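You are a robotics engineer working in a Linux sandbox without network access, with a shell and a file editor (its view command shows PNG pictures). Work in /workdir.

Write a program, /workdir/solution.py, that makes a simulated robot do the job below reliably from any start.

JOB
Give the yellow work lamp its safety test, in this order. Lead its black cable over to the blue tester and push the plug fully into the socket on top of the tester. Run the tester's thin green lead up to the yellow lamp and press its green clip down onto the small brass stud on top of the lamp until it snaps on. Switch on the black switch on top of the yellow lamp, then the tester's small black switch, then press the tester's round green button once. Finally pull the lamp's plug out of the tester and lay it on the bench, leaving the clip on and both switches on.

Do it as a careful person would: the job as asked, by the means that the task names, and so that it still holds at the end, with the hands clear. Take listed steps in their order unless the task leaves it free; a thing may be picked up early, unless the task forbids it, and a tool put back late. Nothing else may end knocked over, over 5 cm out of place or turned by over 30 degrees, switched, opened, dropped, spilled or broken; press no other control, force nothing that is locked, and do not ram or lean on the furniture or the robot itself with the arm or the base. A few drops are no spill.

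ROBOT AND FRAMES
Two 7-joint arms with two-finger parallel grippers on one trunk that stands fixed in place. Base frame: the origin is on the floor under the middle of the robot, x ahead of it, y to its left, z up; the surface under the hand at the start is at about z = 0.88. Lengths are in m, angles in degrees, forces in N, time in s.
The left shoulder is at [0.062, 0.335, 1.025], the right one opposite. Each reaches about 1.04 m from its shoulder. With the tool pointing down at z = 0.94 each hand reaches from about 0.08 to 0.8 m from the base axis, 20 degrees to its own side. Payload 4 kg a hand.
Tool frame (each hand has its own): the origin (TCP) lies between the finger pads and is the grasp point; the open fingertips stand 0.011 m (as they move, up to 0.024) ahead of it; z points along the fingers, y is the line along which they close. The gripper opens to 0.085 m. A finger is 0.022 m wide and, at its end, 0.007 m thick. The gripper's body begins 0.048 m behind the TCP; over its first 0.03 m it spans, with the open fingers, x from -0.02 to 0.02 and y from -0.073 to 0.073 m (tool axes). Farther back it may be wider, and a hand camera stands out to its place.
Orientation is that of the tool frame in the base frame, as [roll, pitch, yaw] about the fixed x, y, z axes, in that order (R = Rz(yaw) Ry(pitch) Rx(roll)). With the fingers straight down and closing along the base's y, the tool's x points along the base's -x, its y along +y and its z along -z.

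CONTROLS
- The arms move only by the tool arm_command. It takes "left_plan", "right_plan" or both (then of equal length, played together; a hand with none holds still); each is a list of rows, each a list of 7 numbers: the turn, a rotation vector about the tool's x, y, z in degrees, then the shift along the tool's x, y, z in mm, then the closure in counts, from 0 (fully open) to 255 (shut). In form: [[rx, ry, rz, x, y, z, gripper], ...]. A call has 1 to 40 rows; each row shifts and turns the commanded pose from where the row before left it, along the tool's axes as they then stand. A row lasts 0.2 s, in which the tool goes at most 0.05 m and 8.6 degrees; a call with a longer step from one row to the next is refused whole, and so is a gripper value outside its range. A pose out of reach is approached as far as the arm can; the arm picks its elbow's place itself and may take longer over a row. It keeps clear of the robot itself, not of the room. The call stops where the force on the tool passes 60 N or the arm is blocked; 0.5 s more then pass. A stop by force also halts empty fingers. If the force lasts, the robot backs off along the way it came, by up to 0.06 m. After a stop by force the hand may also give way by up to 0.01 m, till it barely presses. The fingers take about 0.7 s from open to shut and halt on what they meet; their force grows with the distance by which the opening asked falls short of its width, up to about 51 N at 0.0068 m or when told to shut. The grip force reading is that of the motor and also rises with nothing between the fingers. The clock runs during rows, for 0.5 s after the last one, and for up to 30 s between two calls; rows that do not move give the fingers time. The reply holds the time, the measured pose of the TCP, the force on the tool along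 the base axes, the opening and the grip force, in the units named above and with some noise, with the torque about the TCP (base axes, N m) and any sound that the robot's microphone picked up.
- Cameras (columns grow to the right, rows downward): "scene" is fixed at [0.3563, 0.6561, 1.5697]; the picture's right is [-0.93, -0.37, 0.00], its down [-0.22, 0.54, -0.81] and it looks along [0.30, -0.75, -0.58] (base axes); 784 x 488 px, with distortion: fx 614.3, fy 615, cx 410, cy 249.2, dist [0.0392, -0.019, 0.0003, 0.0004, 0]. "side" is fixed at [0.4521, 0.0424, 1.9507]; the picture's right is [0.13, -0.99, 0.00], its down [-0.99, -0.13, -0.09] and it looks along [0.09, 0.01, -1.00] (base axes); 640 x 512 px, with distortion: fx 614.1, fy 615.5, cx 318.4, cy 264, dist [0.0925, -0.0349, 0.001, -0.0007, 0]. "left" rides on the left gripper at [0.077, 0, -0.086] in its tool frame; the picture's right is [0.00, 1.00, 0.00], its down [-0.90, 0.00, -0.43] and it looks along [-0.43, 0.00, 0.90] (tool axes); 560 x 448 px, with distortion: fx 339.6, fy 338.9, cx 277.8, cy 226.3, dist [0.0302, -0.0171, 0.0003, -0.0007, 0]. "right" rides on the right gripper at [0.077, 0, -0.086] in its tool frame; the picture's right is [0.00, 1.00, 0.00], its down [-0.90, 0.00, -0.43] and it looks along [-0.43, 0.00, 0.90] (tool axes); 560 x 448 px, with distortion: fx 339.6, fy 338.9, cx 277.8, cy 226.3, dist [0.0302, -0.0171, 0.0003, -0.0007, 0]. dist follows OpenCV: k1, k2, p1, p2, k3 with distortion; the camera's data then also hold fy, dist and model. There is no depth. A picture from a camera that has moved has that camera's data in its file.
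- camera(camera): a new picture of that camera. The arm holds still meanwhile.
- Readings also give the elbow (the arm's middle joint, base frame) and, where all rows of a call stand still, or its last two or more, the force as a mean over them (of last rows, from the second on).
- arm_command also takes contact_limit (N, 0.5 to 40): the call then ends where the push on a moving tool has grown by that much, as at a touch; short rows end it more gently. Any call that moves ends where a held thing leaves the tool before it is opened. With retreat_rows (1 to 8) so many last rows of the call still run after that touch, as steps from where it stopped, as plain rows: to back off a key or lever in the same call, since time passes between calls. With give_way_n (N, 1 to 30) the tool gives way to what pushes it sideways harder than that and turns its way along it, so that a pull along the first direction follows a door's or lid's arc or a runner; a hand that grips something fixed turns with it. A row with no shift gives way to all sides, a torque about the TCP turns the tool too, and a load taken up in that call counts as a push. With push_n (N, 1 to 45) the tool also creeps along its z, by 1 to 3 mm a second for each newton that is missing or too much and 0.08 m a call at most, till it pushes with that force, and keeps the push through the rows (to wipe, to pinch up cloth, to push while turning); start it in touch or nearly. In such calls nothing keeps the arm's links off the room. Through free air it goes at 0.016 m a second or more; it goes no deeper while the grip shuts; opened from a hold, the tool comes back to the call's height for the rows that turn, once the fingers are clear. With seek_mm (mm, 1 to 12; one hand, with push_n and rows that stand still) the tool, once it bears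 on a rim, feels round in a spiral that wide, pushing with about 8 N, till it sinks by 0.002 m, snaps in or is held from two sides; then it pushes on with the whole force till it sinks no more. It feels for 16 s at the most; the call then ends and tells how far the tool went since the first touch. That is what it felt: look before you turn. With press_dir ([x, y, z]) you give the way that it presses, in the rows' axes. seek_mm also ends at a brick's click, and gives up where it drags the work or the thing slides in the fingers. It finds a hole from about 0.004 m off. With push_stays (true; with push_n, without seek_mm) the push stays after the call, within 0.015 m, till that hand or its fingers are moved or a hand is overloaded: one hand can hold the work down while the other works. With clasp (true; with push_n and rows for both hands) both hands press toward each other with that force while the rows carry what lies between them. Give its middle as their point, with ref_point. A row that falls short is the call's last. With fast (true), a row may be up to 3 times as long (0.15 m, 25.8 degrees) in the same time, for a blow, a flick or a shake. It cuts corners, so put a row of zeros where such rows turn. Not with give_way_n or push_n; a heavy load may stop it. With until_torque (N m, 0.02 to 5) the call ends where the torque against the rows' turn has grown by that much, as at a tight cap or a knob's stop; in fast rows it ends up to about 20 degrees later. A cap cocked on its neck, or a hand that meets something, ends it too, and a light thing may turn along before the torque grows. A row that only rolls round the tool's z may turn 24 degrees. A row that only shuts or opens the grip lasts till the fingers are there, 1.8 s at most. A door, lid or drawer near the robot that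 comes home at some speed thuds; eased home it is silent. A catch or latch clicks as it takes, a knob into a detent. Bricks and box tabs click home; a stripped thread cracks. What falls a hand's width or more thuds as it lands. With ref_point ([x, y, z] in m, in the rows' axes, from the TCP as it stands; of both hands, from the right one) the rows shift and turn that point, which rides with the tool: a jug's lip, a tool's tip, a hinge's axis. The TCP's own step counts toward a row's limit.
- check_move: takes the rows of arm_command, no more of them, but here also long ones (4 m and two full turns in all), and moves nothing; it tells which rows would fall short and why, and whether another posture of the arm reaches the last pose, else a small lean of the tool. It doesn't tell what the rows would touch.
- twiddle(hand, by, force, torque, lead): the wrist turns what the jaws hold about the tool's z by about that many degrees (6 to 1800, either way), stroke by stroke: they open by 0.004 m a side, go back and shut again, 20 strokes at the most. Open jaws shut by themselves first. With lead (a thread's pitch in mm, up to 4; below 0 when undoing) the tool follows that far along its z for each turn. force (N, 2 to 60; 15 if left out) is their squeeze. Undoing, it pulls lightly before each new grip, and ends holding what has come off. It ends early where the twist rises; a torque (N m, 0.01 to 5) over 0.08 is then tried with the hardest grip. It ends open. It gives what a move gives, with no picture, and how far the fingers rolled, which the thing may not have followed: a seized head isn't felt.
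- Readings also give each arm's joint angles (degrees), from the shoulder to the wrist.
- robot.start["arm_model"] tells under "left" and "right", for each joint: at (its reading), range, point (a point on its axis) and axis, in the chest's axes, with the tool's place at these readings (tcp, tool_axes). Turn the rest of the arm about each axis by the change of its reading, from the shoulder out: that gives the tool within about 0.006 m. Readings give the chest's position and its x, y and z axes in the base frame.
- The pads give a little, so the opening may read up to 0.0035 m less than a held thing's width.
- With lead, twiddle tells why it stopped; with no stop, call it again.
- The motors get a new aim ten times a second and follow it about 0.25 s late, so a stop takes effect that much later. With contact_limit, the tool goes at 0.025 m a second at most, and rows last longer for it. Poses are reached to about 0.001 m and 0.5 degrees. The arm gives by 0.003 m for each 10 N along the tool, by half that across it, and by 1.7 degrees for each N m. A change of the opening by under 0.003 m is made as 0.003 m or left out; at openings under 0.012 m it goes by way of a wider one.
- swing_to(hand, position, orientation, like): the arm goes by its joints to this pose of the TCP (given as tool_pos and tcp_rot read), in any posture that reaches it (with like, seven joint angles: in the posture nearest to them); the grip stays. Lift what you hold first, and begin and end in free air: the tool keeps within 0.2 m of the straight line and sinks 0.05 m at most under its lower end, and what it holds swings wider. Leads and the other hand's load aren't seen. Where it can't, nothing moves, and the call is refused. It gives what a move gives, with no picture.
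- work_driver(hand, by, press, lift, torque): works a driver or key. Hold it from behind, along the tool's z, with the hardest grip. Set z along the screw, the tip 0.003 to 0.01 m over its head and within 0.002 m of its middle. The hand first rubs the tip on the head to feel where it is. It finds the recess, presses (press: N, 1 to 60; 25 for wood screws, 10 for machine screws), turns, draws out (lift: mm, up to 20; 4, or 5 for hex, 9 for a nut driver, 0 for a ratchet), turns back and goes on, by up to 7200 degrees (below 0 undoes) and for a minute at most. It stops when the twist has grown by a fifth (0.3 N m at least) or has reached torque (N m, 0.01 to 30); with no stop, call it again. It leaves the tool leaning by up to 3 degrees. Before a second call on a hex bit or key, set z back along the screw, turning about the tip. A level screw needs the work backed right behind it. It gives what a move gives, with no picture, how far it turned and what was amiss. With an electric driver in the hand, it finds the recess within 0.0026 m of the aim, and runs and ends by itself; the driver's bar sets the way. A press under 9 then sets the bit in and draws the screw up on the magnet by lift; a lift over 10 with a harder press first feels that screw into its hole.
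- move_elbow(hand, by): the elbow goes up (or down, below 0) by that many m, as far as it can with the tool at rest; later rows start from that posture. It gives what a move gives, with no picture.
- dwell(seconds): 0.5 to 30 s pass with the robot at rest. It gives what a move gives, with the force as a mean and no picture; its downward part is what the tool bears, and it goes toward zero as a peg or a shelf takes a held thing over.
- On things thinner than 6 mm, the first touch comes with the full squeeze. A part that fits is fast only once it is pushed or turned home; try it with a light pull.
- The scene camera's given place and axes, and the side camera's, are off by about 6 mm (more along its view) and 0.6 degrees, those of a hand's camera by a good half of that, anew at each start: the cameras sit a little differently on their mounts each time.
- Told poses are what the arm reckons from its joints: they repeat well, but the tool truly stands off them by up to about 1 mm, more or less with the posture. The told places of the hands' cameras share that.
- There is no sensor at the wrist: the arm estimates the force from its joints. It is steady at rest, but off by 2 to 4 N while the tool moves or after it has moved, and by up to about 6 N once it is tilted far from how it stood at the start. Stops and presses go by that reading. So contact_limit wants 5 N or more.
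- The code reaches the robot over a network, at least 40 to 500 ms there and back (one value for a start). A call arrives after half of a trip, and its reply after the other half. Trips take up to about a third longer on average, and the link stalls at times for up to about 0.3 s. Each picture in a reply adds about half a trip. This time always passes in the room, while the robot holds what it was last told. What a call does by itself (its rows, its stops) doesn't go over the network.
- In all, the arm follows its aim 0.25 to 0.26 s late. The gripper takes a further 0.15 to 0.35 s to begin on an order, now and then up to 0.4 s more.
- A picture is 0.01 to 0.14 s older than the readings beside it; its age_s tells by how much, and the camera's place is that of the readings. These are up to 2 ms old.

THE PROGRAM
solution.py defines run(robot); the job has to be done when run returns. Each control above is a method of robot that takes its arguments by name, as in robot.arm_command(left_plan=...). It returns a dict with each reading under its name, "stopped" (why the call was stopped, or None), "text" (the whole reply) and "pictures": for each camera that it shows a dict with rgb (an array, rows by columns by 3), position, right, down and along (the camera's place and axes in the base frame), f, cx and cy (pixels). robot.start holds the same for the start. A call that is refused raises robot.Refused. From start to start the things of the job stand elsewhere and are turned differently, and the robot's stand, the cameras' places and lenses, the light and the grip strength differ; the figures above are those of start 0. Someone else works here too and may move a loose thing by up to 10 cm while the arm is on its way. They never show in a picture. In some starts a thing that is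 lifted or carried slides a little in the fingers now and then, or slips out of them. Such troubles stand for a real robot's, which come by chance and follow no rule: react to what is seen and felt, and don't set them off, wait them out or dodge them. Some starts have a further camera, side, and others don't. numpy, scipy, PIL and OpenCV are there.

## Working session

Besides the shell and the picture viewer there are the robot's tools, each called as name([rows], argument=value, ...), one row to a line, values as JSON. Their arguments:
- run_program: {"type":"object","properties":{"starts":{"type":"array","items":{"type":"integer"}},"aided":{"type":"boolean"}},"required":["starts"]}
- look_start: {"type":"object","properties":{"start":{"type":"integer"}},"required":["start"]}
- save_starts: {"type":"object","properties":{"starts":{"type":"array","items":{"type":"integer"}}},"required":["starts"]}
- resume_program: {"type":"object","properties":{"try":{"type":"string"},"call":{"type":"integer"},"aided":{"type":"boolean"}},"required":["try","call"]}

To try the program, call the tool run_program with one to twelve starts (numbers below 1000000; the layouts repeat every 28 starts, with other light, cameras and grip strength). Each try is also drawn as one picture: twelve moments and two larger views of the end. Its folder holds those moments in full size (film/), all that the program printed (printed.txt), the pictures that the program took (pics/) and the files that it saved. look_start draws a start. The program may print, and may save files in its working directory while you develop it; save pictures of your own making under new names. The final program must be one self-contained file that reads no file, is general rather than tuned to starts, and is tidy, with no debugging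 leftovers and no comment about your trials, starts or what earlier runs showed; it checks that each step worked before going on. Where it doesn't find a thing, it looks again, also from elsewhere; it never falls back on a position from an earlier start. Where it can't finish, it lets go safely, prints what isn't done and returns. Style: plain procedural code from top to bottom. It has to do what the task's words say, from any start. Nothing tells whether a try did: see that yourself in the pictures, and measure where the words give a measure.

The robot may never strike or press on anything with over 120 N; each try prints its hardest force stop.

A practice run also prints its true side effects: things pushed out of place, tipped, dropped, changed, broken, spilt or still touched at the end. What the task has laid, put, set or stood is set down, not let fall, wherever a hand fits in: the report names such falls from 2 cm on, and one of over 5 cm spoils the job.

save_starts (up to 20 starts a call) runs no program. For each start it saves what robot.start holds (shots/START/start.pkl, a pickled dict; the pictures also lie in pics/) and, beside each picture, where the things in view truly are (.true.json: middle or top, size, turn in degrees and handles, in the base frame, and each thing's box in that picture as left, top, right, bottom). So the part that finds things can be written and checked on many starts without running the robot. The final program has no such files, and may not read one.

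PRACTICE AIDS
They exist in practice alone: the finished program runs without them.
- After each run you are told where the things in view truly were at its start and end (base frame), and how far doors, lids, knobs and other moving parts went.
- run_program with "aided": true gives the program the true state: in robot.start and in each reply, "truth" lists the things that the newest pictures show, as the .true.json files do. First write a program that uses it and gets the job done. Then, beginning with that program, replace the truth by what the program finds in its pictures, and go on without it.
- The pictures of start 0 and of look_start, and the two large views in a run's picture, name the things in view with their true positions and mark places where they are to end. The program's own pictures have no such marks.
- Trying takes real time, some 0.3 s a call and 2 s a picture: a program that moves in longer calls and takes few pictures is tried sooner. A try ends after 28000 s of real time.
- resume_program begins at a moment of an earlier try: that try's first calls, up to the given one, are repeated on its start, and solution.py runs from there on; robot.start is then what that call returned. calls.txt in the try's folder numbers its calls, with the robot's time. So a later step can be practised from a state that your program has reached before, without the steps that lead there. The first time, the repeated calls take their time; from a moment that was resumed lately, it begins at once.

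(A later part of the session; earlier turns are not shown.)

```bash
cd /workdir && cat dev/parts/50_camera.py dev/parts/55_vision.py
```

```text
# ---------------------------------------------------------------- cameras

def take_picture(camera):
    """A new view: the picture, the camera's corrected pose and, for a hand camera, the hand's state."""
    view = dict(call("camera", camera=camera)["pictures"][camera], camera=camera)
    view["told"] = frame(unit([view["right"], view["down"], view["along"]]).T, view["position"])
    view["pose"] = view["told"] @ known["mount error"].get(camera, np.eye(4))
    view["screens"] = [screen for hand in HANDS for screen in hand_boxes(hand, camera)]
    if camera in HANDS:
        view["tool"] = measured(camera)
    if camera not in known["gain"]:
        balance(view)
    return view


def project(view, points):
    local = (np.asarray(points, float) - view["pose"][:3, 3]) @ view["pose"][:3, :3]
    depth = np.maximum(local[..., 2], 1e-3)
    x, y = np.clip(local[..., 0] / depth, -1.5, 1.5), np.clip(local[..., 1] / depth, -1.5, 1.5)
    k1, k2, p1, p2, k3 = view.get("dist", np.zeros(5))
    square = x * x + y * y
    scale = 1 + square * (k1 + square * (k2 + square * k3))
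    return np.stack([view["f"] * (x * scale + 2 * p1 * x * y + p2 * (square + 2 * x * x)) + view["cx"],
                     view.get("fy", view["f"]) * (y * scale + p1 * (square + 2 * y * y) + 2 * p2 * x * y) + view["cy"]], -1)


def camera_rays(view, pixels):
    """Directions of these pixels in the camera's own axes."""
    lens = np.array([[view["f"], 0, view["cx"]], [0, view.get("fy", view["f"]), view["cy"]], [0, 0, 1]])
    flat = cv2.undistortPoints(np.asarray(pixels, float).reshape(-1, 1, 2), lens, np.array(view.get("dist", np.zeros(5))))
    return unit(np.c_[flat[:, 0], np.ones(len(flat))])


def on_plane(pose, rays, height):
    """Where rays from a camera pose meet a level plane."""
    rays = rays @ pose[:3, :3].T
    return pose[:3, 3] + rays * ((height - pose[2, 3]) / rays[:, 2])[:, None]


def sample(image, pixels):
    """Image values at a grid or list of pixel positions; zero outside the picture."""
    grid = np.asarray(pixels, np.float32).reshape(len(pixels), -1, 2)
    return cv2.remap(np.asarray(image, np.float32), grid[..., 0], grid[..., 1], cv2.INTER_LINEAR)


def viewing_pose(target, distance, heading, tilt, roll=0.0):
    """The tool pose from which the hand camera has target in clear view, just beyond the fingertips."""
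    pose = tool_pose(target, heading, tilt, roll)
    return shifted(pose, -pose[:3, :3] @ (CAMERA_PLACE + distance * CAMERA_SIGHT))


def calibrate(hand, views):
    """Finds how the hand camera sits on its mount, from the grain of the bench as seen from several poses."""
    finder = cv2.SIFT_create(1500, contrastThreshold=0.008)
    features = []
    for view in views:
        spots, looks = finder.detectAndCompute(cv2.cvtColor(view["rgb"], cv2.COLOR_RGB2GRAY), None)
        features.append((camera_rays(view, [spot.pt for spot in spots]), looks))
    pairs = []
    for first, second in itertools.combinations(range(len(views)), 2):
        matches = cv2.BFMatcher(crossCheck=True).match(features[first][1], features[second][1])
        rays = features[first][0][[m.queryIdx for m in matches]], features[second][0][[m.trainIdx for m in matches]]
        gap = on_plane(views[first]["told"], rays[0], BENCH_Z) - on_plane(views[second]["told"], rays[1], BENCH_Z)
        close = np.linalg.norm(gap, axis=1) < 0.02
        pairs.append((views[first]["told"], rays[0][close], views[second]["told"], rays[1][close]))

    def misfit(guess):
        error, height = small_move(guess[:6]), BENCH_Z + guess[6]
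        gaps = [(on_plane(one @ error, rays, height) - on_plane(two @ error, others, height))[:, :2].ravel()
                for one, rays, two, others in pairs]
        return np.concatenate(gaps + [guess * [0.1, 0.1, 0.1, 0.05, 0.05, 0.05, 0.2]])

    guess = np.zeros(7)
    for scale in (0.004, 0.0015, 0.0005):
        guess = least_squares(misfit, guess, loss="cauchy", f_scale=scale, x_scale=0.001).x
    known["mount error"][hand] = small_move(guess[:6])
    for view in views:
        view["pose"] = view["told"] @ known["mount error"][hand]


# ---------------------------------------------------------------- finding shapes in pictures

def tone(view, colour):
    """How much each pixel has this colour, with 0.5 as the borderline; the bench serves as the white balance."""
    if colour not in view:
        red, green, blue = np.moveaxis(view["rgb"] * known["gain"][view["camera"]], -1, 0)
        most, least = np.maximum.reduce([red, green, blue]), np.minimum.reduce([red, green, blue])
        excess = {"black": lambda: (128 - 2 * most + least - 2 * np.maximum(blue - red - 10, 0)) / 110,
                  "yellow": lambda: ((np.minimum(red, green) - blue) / (green + 20) - 0.41) / 0.35,
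                  "green": lambda: ((green - np.maximum(red, blue)) / (green + 20) - 0.13) / 0.42,
                  "blue": lambda: ((blue - red) / (blue + 20) - 0.25) / 0.45,
                  "red": lambda: ((red - np.maximum(green, blue)) / (red + 20) - 0.42) / 0.2}
        view[colour] = np.clip(0.5 + excess[colour](), -1.0, 1.1).astype(np.float32)
    return view[colour]


def in_picture(view, pixels, border=2):
    height, width = view["rgb"].shape[:2]
    return ((pixels > border) & (pixels < np.array([width, height]) - 1 - border)).all(axis=-1)


def grid(xs, ys, height):
    return np.stack(np.broadcast_arrays(xs[:, None], ys[None], height), axis=-1)


def balance(view):
    """Sets a camera's colour gains from a view that is mostly bench."""
    pixels = project(view, grid(np.arange(0.4, 0.86, 0.01), np.arange(-0.4, 0.45, 0.01), BENCH_Z))
    colours = sample(view["rgb"], pixels)[in_picture(view, pixels)]
    wood = colours[(colours[:, 0] > np.maximum(colours[:, 1], 90)) & (colours[:, 1] > 0.9 * colours[:, 2])]
    gain = np.array([205, 170, 145]) / np.median(wood, axis=0) if len(wood) > 50 else np.full(3, 1.15)
    known["gain"][view["camera"]] = gain.astype(np.float32)


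def hand_boxes(hand, camera):
    """Boxes round the parts of a hand that can hide things from a camera."""
    tip, half = tip_reach(opening(hand)), opening(hand) / 2
    parts = [((-0.0125, half - 0.0012, tip - 0.04), (0.0125, half + 0.009, tip + 0.0015)),
             ((-0.02, half - 0.001, -0.06), (0.02, half + 0.035, tip - 0.034))]
    boxes = [box(measured(hand) @ frame(turn(UP, side)), low, high) for side in (0, 180) for low, high in parts]
    if camera != hand:
        boxes += [box(measured(hand), (-0.045, -0.06, -0.3), (0.045, 0.06, -0.055)),
                  box(measured(hand), (0.0, -0.035, -0.13), (0.105, 0.035, -0.08))]
    return boxes


def hidden(origin, points, boxes):
    """Which points cannot be seen from origin for these boxes."""
    covered = np.zeros(np.shape(points)[:-1], bool)
    for to_box, half in boxes:
        start = placed(to_box, origin)
        step = placed(to_box, points) - start + 1e-12
        low, high = (-half - start) / step, (half - start) / step
        enter, leave = np.minimum(low, high).max(axis=-1), np.maximum(low, high).min(axis=-1)
        covered |= (enter < leave) & (enter < 1) & (leave > 0)
    return covered


def over_bench(points):
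    if "tester" not in known:
        return np.ones(points.shape[:-1], bool)
    return box_distance(box(known["tester"], *BENCH_TOP), points) < 0


def likely_places(views, colour, heights, size, count=1, solids=()):
    """Level poses where a patch of this colour and size (length, width) stands out in most views, the best first.

    It is not sought within the solids, which are boxes, nor expected in views where they hide it.
    """
    cell = min(0.005, size[1] / 6)
    xs, ys = np.arange(0.27, 1.02, cell), np.arange(-0.55, 0.66, cell)
    rim = np.arange(-size[0] / 2 - 0.025, size[0] / 2 + 0.025, cell)
    rim = grid(rim - rim.mean(), rim - rim.mean(), 0.0)
    found = []
    for height in heights:
        points, shown, seen = grid(xs, ys, height), 0.0, 0.0
        free = over_bench(points) & (room_at(points, solids) > size[1] / 4 if solids else True)
        for view in views:
            pixels = project(view, points)
            visible = in_picture(view, pixels) & free
            if "tool" in view:
                visible &= (pixels[..., 1] < view["cy"] + 55) | (np.abs(pixels[..., 0] - view["cx"]) < 100)
            visible[visible] = ~hidden(view["pose"][:3, 3], points[visible], solids)
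            shown = shown + visible * np.clip(2 * sample(tone(view, colour), pixels) - 0.5, 0, 1)
            seen = seen + visible
        share = (shown / np.maximum(seen, min(2.3, len(views)))).astype(np.float32) ** 2
        for yaw in range(0, 180, 10) if size[0] > size[1] else [0]:
            beyond = (np.abs(rim @ turn(UP, yaw))[..., :2] - np.array(size) / 2).max(axis=-1)
            inner, outer = beyond < -0.002, (beyond > 0.008) & (beyond < 0.022)
            score = cv2.filter2D(share, -1, inner / inner.sum() - outer / outer.sum())
            for _ in range(count):
                best = np.unravel_index(np.argmax(score), score.shape)
                found.append((score[best], frame(turn(UP, yaw), points[best])))
                score[np.linalg.norm(points - points[best], axis=-1) < 0.04] = 0
    places = []
    for score, pose in sorted(found, key=lambda entry: -entry[0]):
        if score > 0.12 and all(np.linalg.norm(pose[:2, 3] - other[:2, 3]) > 0.03 for other in places):
            places.append(pose)
    return places[:count]


def rounded_box(half, radius, middle=(0, 0, 0)):
    round_off = unit([step for step in itertools.product(range(4), repeat=3) if sum(step) == 3])
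    return np.vstack([(np.array(half) - radius + radius * round_off) * signs
                      for signs in itertools.product((-1, 1), repeat=3)]) + middle


def rod(axis, *rings):
    """Corners of a turned body: each ring is its middle and its radius."""
    across = unit(np.cross(axis, [0.6, 0.48, 0.64]))
    spokes = np.array([turn(axis, degrees) @ across for degrees in range(0, 360, 15)])
    return np.vstack([middle + radius * spokes for middle, radius in rings])


def outline(view, parts, pose, spacing):
    """Points on the visible silhouette of a thing made of convex parts (in its own frame), and their normals."""
    hulls = []
    for part in parts:
        flat = project(view, placed(pose, part))
        order = cv2.convexHull(flat.astype(np.float32), returnPoints=False)[:, 0]
        order = np.r_[order, order[0]]
        hulls.append((part[order], flat[order], unit(np.diff(flat[order], axis=0))[:, ::-1] * [1, -1]))
    points, normals = [], []
    for hull in hulls:
        corners, flat, outward = hull
        run_up = np.r_[0, np.cumsum(np.linalg.norm(np.diff(flat, axis=0), axis=1))]
        at = np.arange(0, run_up[-1] - 1e-6, max(spacing, run_up[-1] / 250))
        spots = np.stack([np.interp(at, run_up, column) for column in corners.T], axis=-1)
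        pixels = project(view, placed(pose, spots))
        free = in_picture(view, pixels, 5)
        for other in hulls:
            if other is not hull:
                free &= ((pixels[:, None] - other[1][:-1]) * other[2]).sum(axis=-1).max(axis=1) > 1.5
        points.append(spots[free])
        normals.append(outward[np.searchsorted(run_up, at, "right") - 1][free])
    points, normals = np.vstack(points), np.vstack(normals)
    visible = ~hidden(view["pose"][:3, 3], placed(pose, points), view["screens"])
    return points[visible], normals[visible]


def edges_near(view, colour, pixels, normals, reach):
    """How far out along each normal the colour ends (px), and whether it ends within reach at all."""
    steps = np.arange(-reach - 2, reach + 2.1, 0.5)
    profile = sample(tone(view, colour), pixels[:, None] + steps[:, None] * normals[:, None])
    fall = profile[:, :-6] - profile[:, 6:]
    proper = (profile[:, :-6] > 0.25) & (profile[:, 6:] < 0.5) & (fall > 0.25)
    merit = (proper * fall / (1 + (steps[3:-3] / reach) ** 2))[:, 1:-1]
    rows, best = np.arange(len(pixels)), np.argmax(merit, axis=1) + 1
    before, peak, after = fall[rows, best - 1], fall[rows, best], fall[rows, best + 1]
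    fine = np.clip(0.5 * (after - before) / np.maximum(2 * peak - before - after, 1e-3), -1.5, 1.5)
    return steps[best + 3] + 0.5 * fine, merit.max(axis=1) > 0


def fit(views, shape, pose, leeway, reaches=(12, 8, 5, 3, 2)):
    """Moves a shape till its silhouette lies on the edges of its colour; gives the pose and the share that does.

    leeway is how far the pose may be off, as a shift (m) and a turn (degrees) in the shape's own axes.
    """
    colour, parts, floor = shape
    scale, first, guess, share = np.array(leeway) * np.r_[np.ones(3), np.radians(np.ones(3))], pose, np.zeros(6), 0.0
    for reach in reaches:
        slopes, gaps, total = [], [], 0
        nudged = np.array([first @ small_move(scale * (guess + step)) for step in 1e-3 * np.eye(6)])
        for view in views:
            points, normals = outline(view, parts, pose, 2.0)
            points, normals = points[points[:, 2] > floor], normals[points[:, 2] > floor]
            if len(points):
                pixels = project(view, placed(pose, points))
                gap, found = edges_near(view, colour, pixels, normals, reach)
                moved = project(view, points @ nudged[:, :3, :3].transpose(0, 2, 1) + nudged[:, None, :3, 3])
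                slopes.append((1e3 * (moved - pixels) * normals).sum(axis=-1).T[found])
                gaps.append(gap[found])
                total += len(points)
        if sum(map(len, gaps)) < 15:
            return pose, 0.0
        slopes, gaps, change = np.vstack(slopes), np.concatenate(gaps), np.zeros(6)
        for _ in range(4):
            weighted = slopes.T * 0.3 / (1 + ((gaps - slopes @ change) / (0.35 * reach)) ** 2)
            change = np.linalg.solve(weighted @ slopes + np.eye(6), weighted @ gaps - guess)
        guess = guess + change
        pose = first @ small_move(scale * guess)
        share = np.exp(-0.5 * ((gaps - slopes @ change) / 1.1) ** 2).sum() / max(total, 40)
    return pose, share
```

```bash
cd /workdir && cat dev/parts/60_find.py
```

```text
# ---------------------------------------------------------------- finding the things

# A shape is its colour, its convex parts, and the height in its own frame under which its outline is not used.
SHAPES = {
    "tester": ("blue", [rounded_box((0.0835, 0.132, 0.03), 0.0095, (0, 0.0685, 0.0304))], 0.045),
    "lamp": ("yellow", [rounded_box((0.06, 0.025, 0.03), 0.008, (0, 0, 0.1397))], 0.155),
    "switch": ("black", [rounded_box((0.0057, 0.0037, 0.01), 0.0016, (0, 0, 0.01))], -1),
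    "plug": ("black", [rounded_box(PLUG_HALF, 0.006),
                       rod((0, 1, 0), ((0, -0.019, 0.001), 0.0054), ((0, -0.034, 0.001), 0.0054))], -1),
    "clip": ("green", [rod(UP, ((0, 0, -0.012), 0.0113), ((0, 0, 0.0144), 0.01), ((0, 0, 0.017), 0.008)),
                       rod((0, 1, 0), ((0, -0.01, -0.0103), 0.0037), ((0, -0.02, -0.0103), 0.0037))], -1),
}
ON_BENCH = (0.01, 0.01, 0.0002, 0.1, 0.1, 6)


def survey(shift=0.0):
    """Both hands look over the bench from several poses, and so do the fixed cameras."""
    for hand in HANDS:
        want_fingers(hand, OPEN)
        if not park(hand):
            return
    views = [take_picture(camera) for camera in known["fixed cameras"]]
    for position, heading, tilt in SURVEY:
        move_both({hand: mirrored(hand, np.array(position) + [shift, 0, 0], heading, tilt) for hand in HANDS})
        views += [take_picture(hand) for hand in HANDS]
    move_both({hand: rest_pose(hand) for hand in HANDS})
    for hand in HANDS:
        if hand not in known["mount error"]:
            calibrate(hand, [view for view in views if view["camera"] == hand])
    known["survey"] = views
    find_lamp(views)
    for place in likely_places(views, "red", [BENCH_Z + 0.165], (0.116, 0.048)):
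        known["other lamp"] = shifted(place, -0.165 * UP)


def patch(view, image, middle, radius):
    """An image's values on a level square round a point, with their places and distances from it."""
    steps = np.arange(-radius, radius, 0.0004)
    points = grid(middle[0] + steps, middle[1] + steps, middle[2])
    pixels = project(view, points)
    clear = in_picture(view, pixels).all() and not hidden(view["pose"][:3, 3], middle, view["screens"])
    return sample(image, pixels), points, np.linalg.norm(points - middle, axis=-1) if clear else None


def find_tester():
    """Places the tester by the outline of its case and then by the two holes of its socket."""
    views = [view for view in known["survey"] if view["camera"] in HANDS]
    for place in likely_places(known["survey"], "blue", [BENCH_Z + 0.06], (0.26, 0.16)):
        for yaw in (-90, 90):
            pose = place @ frame(turn(UP, yaw)) @ frame(position=(0, -0.0685, -0.06))
            pose, share = fit(views, SHAPES["tester"], pose, ON_BENCH)
            middles = []
            for view in views:
                black, points, away = patch(view, tone(view, "black"), placed(pose, SOCKET), 0.018)
                if away is not None:
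                    holes = np.clip(black + 0.3, 0, 1) * (away < 0.018)
                    if 100 < holes.sum() < 500:
                        middles.append(np.average(points.reshape(-1, 3), axis=0, weights=holes.ravel()))
            if share > 0.3 and len(middles) >= 2:
                known["tester"] = frame(pose[:3, :3], np.median(middles, axis=0) - SOCKET)
                return True
    return False


def stud_evidence(views, lamp):
    """Above zero where the pictures show a dark spot at the stud's place on the lamp, below where they show none."""
    evidence = 0.0
    for view in views:
        bright, _, away = patch(view, view["rgb"][..., :2].sum(axis=-1), placed(lamp, STUD), 0.016)
        green = patch(view, tone(view, "green"), placed(lamp, STUD), 0.008)[0]
        if away is not None and green.max() < 0.5:
            contrast = 1 - bright[away < 0.004].mean() / np.median(bright[(away > 0.013) & (away < 0.016)])
            evidence += np.clip(contrast - 0.08, -0.08, 0.15)
    return evidence


def place_lamp(pose, views):
    """Notes the lamp's pose: with the clip, once that is on, and till then turned round if the stud is opposite."""
    turned = pose @ frame(turn(UP, 180))
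    if known["clip is on"]:
        known["clip"] = pose @ inverse(known["lamp"]) @ known["clip"]
    elif stud_evidence(views, turned) > stud_evidence(views, pose) + 0.04:
        pose = turned
    known["lamp"] = pose


def find_lamp(views):
    near = [view for view in views if view["camera"] in HANDS]
    for place in likely_places(views, "yellow", [BENCH_Z + 0.165], (0.116, 0.048)):
        pose, share = fit(near, SHAPES["lamp"], shifted(place, -0.165 * UP), ON_BENCH, (25, 16, 12, 8, 5, 3, 2))
        if share > 0.3:
            sides = (pose, pose @ frame(turn(UP, 180)))
            place_lamp(min(sides, key=lambda side: turn_between(side, known.get("lamp", pose))), near)
            return True
    return False


def look_at(hand, target, distance, wish, load=None, leave_out=(), unseen=()):
    """A picture of target from a free pose; wish gives a cost for the direction from target to the camera."""
    poses = np.array([viewing_pose(target, distance, heading, tilt)
                      for heading in range(-135, 136, 15) for tilt in range(10, 61, 10)])
    cameras = poses[:, :3, :3] @ CAMERA_PLACE + poses[:, :3, 3]
    cost = 2 * awkwardness(hand, poses, OPEN if load is None else opening(hand), load, leave_out)
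    cost += wish(unit(cameras - target)) + distance_between(poses, aim(hand)) + turn_between(poses, aim(hand)) / 150
    rim = target + 0.02 * np.array([level(degrees) for degrees in range(0, 360, 60)])
    screens = obstacles(leave_out + unseen) + hand_boxes(other_hand(hand), hand)[-2:]
    for index in np.flatnonzero(np.isfinite(cost)):
        cost[index] += 4 * hidden(cameras[index], rim, screens).mean()
    for index in np.argsort(cost)[:min(3, np.isfinite(cost).sum())]:
        before = known["reading"]
        if travel(hand, poses[index], load, leave_out):
            return take_picture(hand)
        if known["reading"]["stopped"] and known["reading"] is not before:
            break
    return None


def from_above(directions):
    return (angle_between(directions, UP) / 25) ** 2


def nearer_hand(target):
    return min(HANDS, key=lambda hand: np.linalg.norm(target - shoulder(hand)))


def check_lamp(hand, load=None, leave_out=()):
    """Looks at the lamp from above and places it anew, wherever it now stands."""
    for _ in range(3):
        before = known["lamp"]
        view = look_at(hand, placed(before, LAMP_PIVOT), 0.22, from_above, load, leave_out, ("lamp switch", "clip"))
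        if view is None:
            return None
        pose, share = fit([view], SHAPES["lamp"], before, ON_BENCH, (25, 12, 8, 5, 3, 2))
        if share > 0.5 and distance_between(pose, before) < 0.02:
            place_lamp(pose, [view])
            return view
        if not find_lamp([view]):
            find_lamp([view] + [take_picture(camera) for camera in known["fixed cameras"] + [other_hand(hand)]])
    return None


def resting_poses(name, position):
    """Ways in which the plug or the clip is likely to lie here, each with a handicap for how seldom it does."""
    if name == "plug":
        leans = [(turn((1, 0, 0), tilt), 0.0) for tilt in (0, 20, 40, 70, -25, -70)]
        leans += [(turn((0, 1, 0), roll), 0.03) for roll in (-90, 90)]
    else:
        leans = [(np.eye(3), 0.0)] + [(turn((0, 1, 0), 90) @ turn(UP, roll), 0.03) for roll in range(0, 360, 60)]
    return [(frame(turn(UP, yaw) @ lean, position), handicap) for lean, handicap in leans for yaw in range(0, 360, 20)]


def contrast(views, shape, pose):
    """A rough measure of how well a shape covers its colour and no more."""
    colour, parts, _ = shape
    total = 0.0
    for view in views:
        points, normals = outline(view, parts, pose, 4.0)
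        if len(points):
            pixels = project(view, placed(pose, points))[:, None] + np.array([-4, 4])[:, None] * normals[:, None]
            inside, outside = np.clip(sample(tone(view, colour), pixels), 0, 1).mean(axis=0)
            total += inside - 0.5 * outside
    return total


def best_fit(views, shape, guesses):
    """The best of the fits from the most promising guesses: its pose, its share and its handicap."""
    guesses = sorted(guesses, key=lambda guess: guess[1] - contrast(views, shape, guess[0]))[:10]
    fits = [fit(views, shape, pose, (0.005, 0.005, 0.005, 12, 8, 12)) + (handicap,) for pose, handicap in guesses]
    return max(fits, key=lambda entry: entry[1] - entry[2])


def pin_evidence(views, pose):
    """How clearly something thin stands out where the pins of a plug in this pose would be."""
    total = 0.0
    for view, tip in itertools.product(views, PIN_TIPS):
        points = placed(pose, tip + np.outer(np.linspace(0.002, 0.014, 7), UP))
        across = 0.0045 * unit(np.cross(pose[:3, 2], points[0] - view["pose"][:3, 3]))
        strip = points[:, None] + np.array([-1, 0, 1])[:, None] * across
        covered = hidden(view["pose"][:3, 3], strip, view["screens"] + [box(pose, -PLUG_HALF, PLUG_HALF)])
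        left, pin, right = np.moveaxis(sample(view["rgb"], project(view, strip)), 1, 0)
        standout = np.minimum(np.abs(pin - left).mean(axis=1), np.abs(pin - right).mean(axis=1))
        total += np.sum(np.clip(standout / 10 - 1, -1, 2)[~covered.any(axis=1)])
    return total


def pins_side(views, pose):
    """The plug's outline is the same upside down; this picks the pose whose pins show and stand on, not in, things."""
    def merit(side):
        lowest = room_at(placed(side, np.vstack([PIN_TIPS, *SHAPES["plug"][1]])), obstacles(("socket",))).min()
        return pin_evidence(views, side) / 10 + side[2, 2] + min(lowest + 0.004, 0) / 0.003 - abs(lowest) / 0.008

    return max((pose, pose @ frame(turn((0, 1, 0), 180))), key=merit)


def pose_in(views, name, position):
    """The pose of the plug or the clip near a position, and the share of its outline that fits."""
    shape, radius = SHAPES[name], 0.0205 if name == "plug" else 0.013
    ball = (shape[0], [rounded_box(np.full(3, radius), radius)], -1)
    middle = fit(views, ball, frame(position=position), (0.01, 0.01, 0.01, 0, 0, 0), (24, 16, 12))[0][:3, 3]
    pose, share, handicap = best_fit(views, shape, resting_poses(name, middle))
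    if share < 0.65:
        any_way = [(frame(rotation, middle), 0.1) for rotation in Rotation.random(300, known["random"]).as_matrix()]
        pose, share, _ = max([(pose, share, handicap), best_fit(views, shape, any_way)], key=lambda one: one[1] - one[2])
    return pins_side(views, pose) if name == "plug" else pose, share


def cable_near(views, middle):
    """Points round a place that are black in all of these views, and not for a known thing: a cable."""
    steps = np.arange(-0.06, 0.061, 0.003)
    heights = np.arange(max(BENCH_Z + 0.003, middle[2] - 0.03), middle[2] + 0.07, 0.003)
    points = np.array([grid(middle[0] + steps, middle[1] + steps, height) for height in heights])
    dark = boxes_of("plate", "foot", "yoke", "switch", "plug")
    if "plug" in known:
        dark.append(box(known["plug"], (-0.008, -0.055, -0.008), (0.008, 0.0, 0.009)))
    black = len(views) > 1
    for view in views:
        pixels = project(view, points.reshape(len(heights), -1, 3))
        black = black & (sample(cv2.dilate(tone(view, "black"), np.ones((3, 3))), pixels) > 0.5)
    points = points.reshape(len(heights), -1, 3)[black]
    for view in views:
        origin = view["pose"][:3, 3]
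        points = points[~hidden(origin, origin + 3 * (points - origin), view["screens"] + dark)]
    return points


def places_for(name, views, count):
    """Where these views suggest the plug or the clip: on the bench, on the tester, in the socket or on the lamp."""
    size, heights = (0.036, (0.018, 0.031, 0.08, 0.109)) if name == "plug" else (0.022, (0.016, 0.076, 0.19))
    solids = boxes_of("head", "foot", "yoke", "plate", "tester", "socket", "button", "outlet", "gun", "wall")
    places = likely_places(views, SHAPES[name][0], BENCH_Z + np.array(heights), (size, size), count, solids)
    return [place[:3, 3] for place in places if np.linalg.norm(place[:3, 3] - placed(known["tester"], BUTTON)) > 0.03]


def socket_goals():
    """The plug's two poses in the socket, each with a cost; its cable had better leave toward the wall."""
    return [(known["tester"] @ frame(turn(UP, yaw), PLUG_HOME), cost) for yaw, cost in ((90, 0), (-90, 4))]


def plug_in_socket():
    return "plug" in known and distance_between(known["plug"], socket_goals()[0][0]) < 0.017


def socket_is_filled(views):
    """Whether it is black where the top of a seated plug would be; that holds also with the cable lying across."""
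    top = placed(known["tester"], PLUG_HOME + PLUG_HALF * UP)
    patches = [patch(view, tone(view, "black"), top, 0.011) for view in views]
    shares = [np.mean(black > 0.3) for black, _, away in patches if away is not None]
    return len(shares) > 0 and min(shares) > 0.8


def close_views(hand, place):
    """A view of a place from above and another from well aside."""
    first = look_at(hand, place, 0.2, from_above)
    if first is None:
        return []
    sight = first["pose"][:3, 3] - place
    second = look_at(hand, place, 0.2, lambda ways: (np.maximum(42 - angle_between(ways, sight), 0) / 12) ** 2)
    return [view for view in (first, second) if view]


def map_cable(hand, name, views):
    """Notes where the black cable runs near a thing; beside the clip, a third view tells that more exactly."""
    middle = known[name][:3, 3]
    known["cable"] = cable_near(views, middle)
    if name == "clip" and np.sum(np.linalg.norm(known["cable"] - middle, axis=1) < 0.04) > 10:
        across = unit(np.cross(*(view["pose"][:3, 3] - middle for view in views)))
        third = look_at(hand, middle, 0.22, lambda ways: (np.maximum(0.55 - np.abs(ways @ across), 0) / 0.12) ** 2,
                        unseen=(name,))
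        if third:
            known["cable"] = cable_near(views + [third], middle)


def look_closely(name, place, least_share, allowance=0.0, follow=True):
    """Places the plug or the clip from close views of a place; tells whether it is there.

    That share of its outline has to fit, less the allowance if it lies right at the place. What shows only near the
    rim of the pictures is followed up with new ones.
    """
    hand = nearer_hand(place)
    want_fingers(hand, OPEN)
    if distance_between(aim(other_hand(hand)), frame(position=place)) < 0.35:
        park(other_hand(hand))
    views = close_views(hand, place)
    for near in places_for(name, views, 3) if views else []:
        if math.dist(near[:2], place[:2]) > (0.16 if follow else 0.06):
            continue
        pose, share = pose_in(views, name, near)
        away = math.dist(pose[:3, 3], place)
        if share + allowance * (away < 0.03) > least_share and room_at(pose[:3, 3], obstacles()) > 0.005:
            if away > 0.06 and follow:
                return look_closely(name, pose[:3, 3], least_share, 0.05, False)
            known[name] = pose
            break
    if name == "plug" and name not in known and socket_is_filled(views):
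        fits = [fit(views, SHAPES[name], goal, (0.001, 0.001, 0.005, 2, 2, 2)) for goal, _ in socket_goals()]
        known[name] = max(fits, key=lambda entry: entry[1])[0]
    if name in known:
        map_cable(hand, name, views)
    return name in known


def find_loose(name):
    """Finds the plug or the clip: where it was last, else by the views of the whole bench, else by new ones."""
    least_share, shifts = 0.62 if name == "plug" else 0.5, (None, 0.0, 0.05)
    if name in known:
        if look_closely(name, known.pop(name)[:3, 3], least_share, 0.15):
            return True
        shifts = (0.0, 0.05, -0.03)
    for shift in shifts:
        if shift is not None:
            survey(shift)
        if any(look_closely(name, place, least_share) for place in places_for(name, known["survey"], 4)[:3]):
            return True
        least_share -= 0.08
    return False


def switch_is_on(view, pivot):
    off, on = (fit([view], SHAPES["switch"], pivot @ frame(turn((1, 0, 0), lean)), (0.001,) * 3 + (2,) * 3, (4, 2))[1]
               for lean in (30, -30))
    return on > max(off, 0.2)
```

```bash
cd /workdir && cat dev/parts/70_carry.py
```

```text
# ---------------------------------------------------------------- picking up and carrying

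# The openings that the jaws read on the plug's sides, ends and neck and on the clip, and what they open by beyond.
SIDES, ENDS, NECK, BARREL = 0.0363, 0.0402, 0.0102, 0.0222
SPARE = 0.022

# Balls that cover a thing, in its own frame.
BULK = {"plug": np.array([[0, 0, -0.004, 0.028]]), "clip": np.array([[0, 0, -0.004, 0.013], [0, 0, 0.006, 0.013]])}


def grip_pose(middle, around, lean, depth, width):
    """A tool pose from above a thing, closing along its y turned by around; the fingertips pass middle by depth."""
    rotation = turn(UP, around) @ turn((0, 1, 0), -lean) @ np.diag([1.0, -1.0, -1.0])
    return backed(frame(rotation, middle), tip_reach(width) - depth)


def depth_for(lean):
    """How far leaning fingertips may pass a thing's middle and still keep off what is under it."""
    return (0.0112 - 0.011 * abs(math.sin(math.radians(lean)))) / math.cos(math.radians(lean))


def grips_for(name):
    """For each width that a thing may be held by: tool poses in its own frame, each with a cost."""
    leans = range(-70, 71, 10)
    if name == "clip":
        return {BARREL: [(grip_pose((0, 0, 0.006), around, lean, depth_for(lean), BARREL), ((lean - 15) / 50) ** 2)
                         for around in range(0, 360, 20) for lean in leans]}
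    grips = {SIDES: [(grip_pose((0, along, 0), around, lean, depth_for(lean), SIDES),
                      ((lean - 15) / 50) ** 2 + 150 * abs(along))
                     for along in (0, -0.011, 0.009) for around in (90, 270) for lean in leans],
             ENDS: [(grip_pose((0, 0, 0), around, side * lean, -0.0075, ENDS), 4 + (lean / 60) ** 2)
                    for around in (0, 180) for side in (-1, 1) for lean in range(40, 141, 10)]}
    if not plug_in_socket():
        grips[NECK] = [(frame(turn((0, 1, 0), roll), (0, -0.035, 0.001)) @ grip_pose((0, 0, 0), around, lean, 0.006, NECK),
                        6 + (lean / 40) ** 2)
                       for roll in range(0, 360, 15) for around, side in ((90, 1), (270, -1))
                       for lean in side * np.array([0, 20, 40])]
    return grips


def load_of(name, hold):
    return np.c_[placed(hold, BULK[name][:, :3]), BULK[name][:, 3]]


def cost_of_working(hand, name, poses, width):
    """A cost for gripping or letting go at these tool poses; off the bench, that goes with a hard push or pull."""
    at_work, drawn_back = (awkwardness(hand, tools, width, None, (name, "other arm"))
                           for tools in (shifted(poses, 0.002 * UP), backed(poses, 0.055)))
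    return 0.7 * at_work + 0.5 * drawn_back + effort(hand, poses) * (poses[:, 2, 3] > BENCH_Z + 0.1)


def cost_of_placing(hand, name, goals, grips, width, start):
    """A cost for taking each grip from its start pose to each of the goals, which are poses with their own costs."""
    places = np.array([goal @ grips for goal, _ in goals])
    costs = cost_of_working(hand, name, places.reshape(-1, 4, 4), width + SPARE / 2).reshape(len(goals), -1)
    return costs + [[cost] for _, cost in goals] + (turn_between(places, start) / 120) ** 2


def cable_in_jaws(pose, width):
    """A cost for the cable that the fingers would meet on their way to this pose, and more if it runs across them."""
    x, y, z = placed(inverse(pose), known["cable"]).T
    near = (np.abs(x) < 0.025) & (np.abs(y) < width / 2 + 0.009) & (z > -0.1) & (z < 0.026)
    if near.sum() < 5:
        return 0.0
    course = np.linalg.eigh(np.cov(x[near], y[near]))[1][:, -1]
    return math.sqrt(np.clip((0.016 - np.abs(x[near])) / 0.008, 0, 1).sum()) * (0.3 + course[0] ** 2)


def cost_of_picking(hand, name, poses, width):
    """A cost for gripping a thing at these tool poses; the socket takes a pull that needs the wrist near the body."""
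    costs = cost_of_working(hand, name, poses, width + SPARE)
    for index in np.flatnonzero(np.isfinite(costs)):
        costs[index] += cable_in_jaws(poses[index], width + SPARE)
    for tried_hand, tried in known["tried"]:
        alike = (distance_between(poses, tried) < 0.02) * np.clip(1.5 - turn_between(poses, tried) / 22, 0, 2)
        costs += alike * (2.5 if tried_hand == hand else 0.5)
    if name == "plug" and plug_in_socket():
        wrists = backed(poses, WRIST_TO_TCP)[:, :2, 3]
        costs += ((np.linalg.norm(wrists - shoulder(hand)[:2], axis=1) - 0.44) / 0.04) ** 2
    return costs


def plan_carry(name, goals):
    """Ways to take a thing to one of the goals or else to a better place on the bench, the best first.

    Each is a hand, the tool's pose in the thing's frame and the width held. The neck is only good for the bench.
    """
    plans, on_bench = [], [(goal, cost + 12) for goal, cost in bench_goals(name)]
    for hand, (width, choices) in itertools.product(HANDS, grips_for(name).items()):
        grips, ends = np.array([grip for grip, _ in choices]), on_bench + goals * (width != NECK)
        costs = cost_of_picking(hand, name, known[name] @ grips, width) + [cost for _, cost in choices]
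        usable = np.argsort(costs)[:min(24, np.isfinite(costs).sum())]
        if len(usable) and ends:
            onward = cost_of_placing(hand, name, ends, grips[usable], width, known[name] @ grips[usable]).min(axis=0)
            plans += [(costs[index] + rest, hand, grips[index], width) for index, rest in zip(usable, onward)]
    return [plan[1:] for plan in sorted(plans, key=lambda plan: plan[0]) if np.isfinite(plan[0])]


def best_goal(hand, name, goals):
    """The goal that suits the way in which the hand holds the thing, or None."""
    costs = cost_of_placing(hand, name, goals, inverse(known["hold"])[None], known["grip width"], aim(hand))
    return goals[np.argmin(costs)][0] if np.isfinite(costs.min()) else None


def bench_goals(name):
    """Poses on free parts of the bench behind and beside the tester, each with a cost; the plug may lie on its side."""
    stances = [(np.eye(3), 0.031 if name == "plug" else 0.017, 0)]
    if name == "plug":
        stances += [(turn((0, 1, 0), roll), PLUG_HALF[0], 8) for roll in (-90, 90)]
    goals = []
    for x, y, (stance, height, cost) in itertools.product((-0.1, 0.0, 0.15, 0.2), (0.11, 0.17, 0.23, 0.29), stances):
        spot = placed(known["tester"], (x, y, height))
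        room = room_at(spot, obstacles(("bench", name)))
        if room > 0.045:
            cost += 8 * math.hypot(x - 0.16, y - 0.15) + 20 * max(0, 0.08 - room)
            for yaw in range(0, 360, 45) if stance[2, 2] > 0.5 else (90, 180):
                rotation = turn(UP, yaw) @ stance
                goals.append((frame(rotation, spot), cost + (wrapped(yaw - 135) / 120) ** 2 + 4 * rotation[0, 2]))
    return goals


def holds(hand):
    """Whether the jaws are shut on the thing last gripped."""
    return known["closure"][hand] == 255 and opening(hand) > 0.6 * known["grip width"]


def let_go(hand, width):
    """Opens the fingers and draws them back."""
    set_fingers(hand, width)
    forget_strain(hand)
    move(hand, backed(aim(hand), 0.02), shifted(backed(aim(hand), 0.045), 0.015 * UP), pace=0.015)


def close_on(hand, name, grip, width):
    """From just above the thing, places it once more and grips it; tells whether it is held well enough.

    With the cable caught too, the grip is not firm; that will do to move a plug out of a place where grips failed.
    """
    view, in_socket = take_picture(hand), name == "plug" and plug_in_socket()
    if in_socket and socket_is_filled([view]):
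        pose = known[name]
    else:
        pose, share = fit([view], SHAPES[name], known[name], (0.002, 0.002, 0.001, 1, 1, 2), (14, 8, 5, 3, 2))
        if share < 0.3:
            return False
    if not move(hand, backed(pose @ grip, 0.035), pose @ grip, pace=0.005, contact_limit=12) or off_aim(hand):
        let_go(hand, width + SPARE)
        return False
    set_fingers(hand, 0)
    excess = opening(hand) - width
    firm = abs(excess) < 0.0017 and width != NECK
    may_be_loose = width == NECK or name == "plug" and not in_socket and known["tried"]
    if not (firm or may_be_loose and -0.004 < excess < 0.012):
        let_go(hand, width + SPARE)
        return False
    known.update({"hold": inverse(grip), "held": name, "firm": firm, "grip width": opening(hand), "taken from": pose})
    del known[name]
    return True


def take_hold(name, goals):
    """Grips the plug or the clip, fit for one of the goals or else for the bench; gives the hand, or None."""
    for hand, grip, width in plan_carry(name, goals)[:4]:
        pose = known[name] @ grip
        want_fingers(hand, width + SPARE)
        if distance_between(aim(other_hand(hand)), pose) < 0.35:
            park(other_hand(hand))
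        arrived = travel(hand, backed(pose, 0.055))
        if arrived and name == "plug" and plug_in_socket():
            swing_elbow_in(hand)
        if arrived and close_on(hand, name, grip, width):
            return hand
        known["tried"].append((hand, pose))
        if arrived:
            break
    return None


def lift(hand):
    """Lifts what was just gripped back the way the fingers came; tells whether it came along."""
    out = shifted(backed(aim(hand), 0.03), 0.004 * UP)
    return move(hand, out, shifted(out, 0.02 * UP), pace=0.012) and holds(hand)


def check_hold(hand, name, views):
    """Measures how the thing sits in the fingers, from views of this very moment; it can only slide along the pads."""
    colour, parts, floor = SHAPES[name]
    shape, tool = (colour, [placed(known["hold"], part) for part in parts], floor), measured(hand)
    pose, share = fit(views, shape, tool, (0.001, 0.0003, 0.001, 0.3, 1.5, 0.3), (10, 6, 3, 2))
    slid, slid_share = fit(views, shape, tool, (0.004, 0.0005, 0.004, 0.5, 4, 0.5), (30, 20, 12, 6, 3, 2))
    if max(share, slid_share) > 0.3:
        known["hold"] = inverse(tool) @ (slid if slid_share > share + 0.15 else pose) @ known["hold"]


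def held_pose(hand):
    return measured(hand) @ known["hold"]


def carry(hand, name, goal):
    """Takes the held thing to a pose, keeping it low; tells whether it is there and still held."""
    def height(route):
        return 3 * max(0, route[:, 2, 3].max() - max(route[-1, 2, 3], aim(hand)[2, 3]))

    return travel(hand, goal @ inverse(known["hold"]), load_of(name, known["hold"]), pace=0.025, extra_cost=height) and holds(hand)


def lead_round_lamp(hand, goal):
    """Where the lamp is in the way, takes the plug past it on the side that does not wind the cable round it."""
    lamp = known["lamp"][:3, 3]
    here, there = bearing(held_pose(hand)[:3, 3] - lamp), bearing(goal[:3, 3] - lamp)
    wound, sweep = wrapped(here - bearing(known["lamp"][:3, 1])), wrapped(there - here)
    if abs(wound + sweep) > 230:
        sweep -= math.copysign(360, sweep)
    if abs(sweep) < 110:
        return True
    halfway = [frame(pose[:3, :3], lamp + reach * level(here + sweep / 2) + rise * UP)
               for pose in between(held_pose(hand), goal, (0, 0.25, 0.5, 0.75, 1))
               for reach in (0.09, 0.11, 0.14) for rise in (0.09, 0.13, 0.17, 0.21, 0.24)]
    tools = np.array(halfway) @ inverse(known["hold"])
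    costs = awkwardness(hand, tools, opening(hand), load_of("plug", known["hold"]))
    costs += [5 * pose[2, 3] - 10 * math.dist(pose[:2, 3], lamp[:2]) for pose in halfway]
    return not np.isfinite(costs.min()) or carry(hand, "plug", halfway[np.argmin(costs)])


def lay_down(hand, name):
    """Sets the held thing down on a free part of the bench, or failing that right below, and lets go of it.

    Tells whether it was on the bench when the fingers opened.
    """
    goals = bench_goals(name)
    if name == "clip" and known["taken from"][2, 3] < BENCH_Z + 0.03:
        goals.append((known["taken from"], -5))
    for _ in range(3):
        goal = best_goal(hand, name, goals) if goals and holds(hand) else None
        if goal is None or carry(hand, name, shifted(goal, 0.02 * UP)):
            break
        goals = [entry for entry in goals if distance_between(entry[0], goal) > 0.01]
    if holds(hand):
        move(hand, shifted(aim(hand), (BENCH_Z + 0.005 - held_pose(hand)[2, 3]) * UP), pace=0.003, contact_limit=6)
    if holds(hand):
        known[name] = held_pose(hand)
    let_go(hand, known["grip width"] + SPARE)
    return name in known and known[name][2, 3] < BENCH_Z + 0.045


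def put_away(hand, name):
    """After a try that failed: lays down what is still held, and looks over the bench anew."""
    lay_down(hand, name)
    survey()
```

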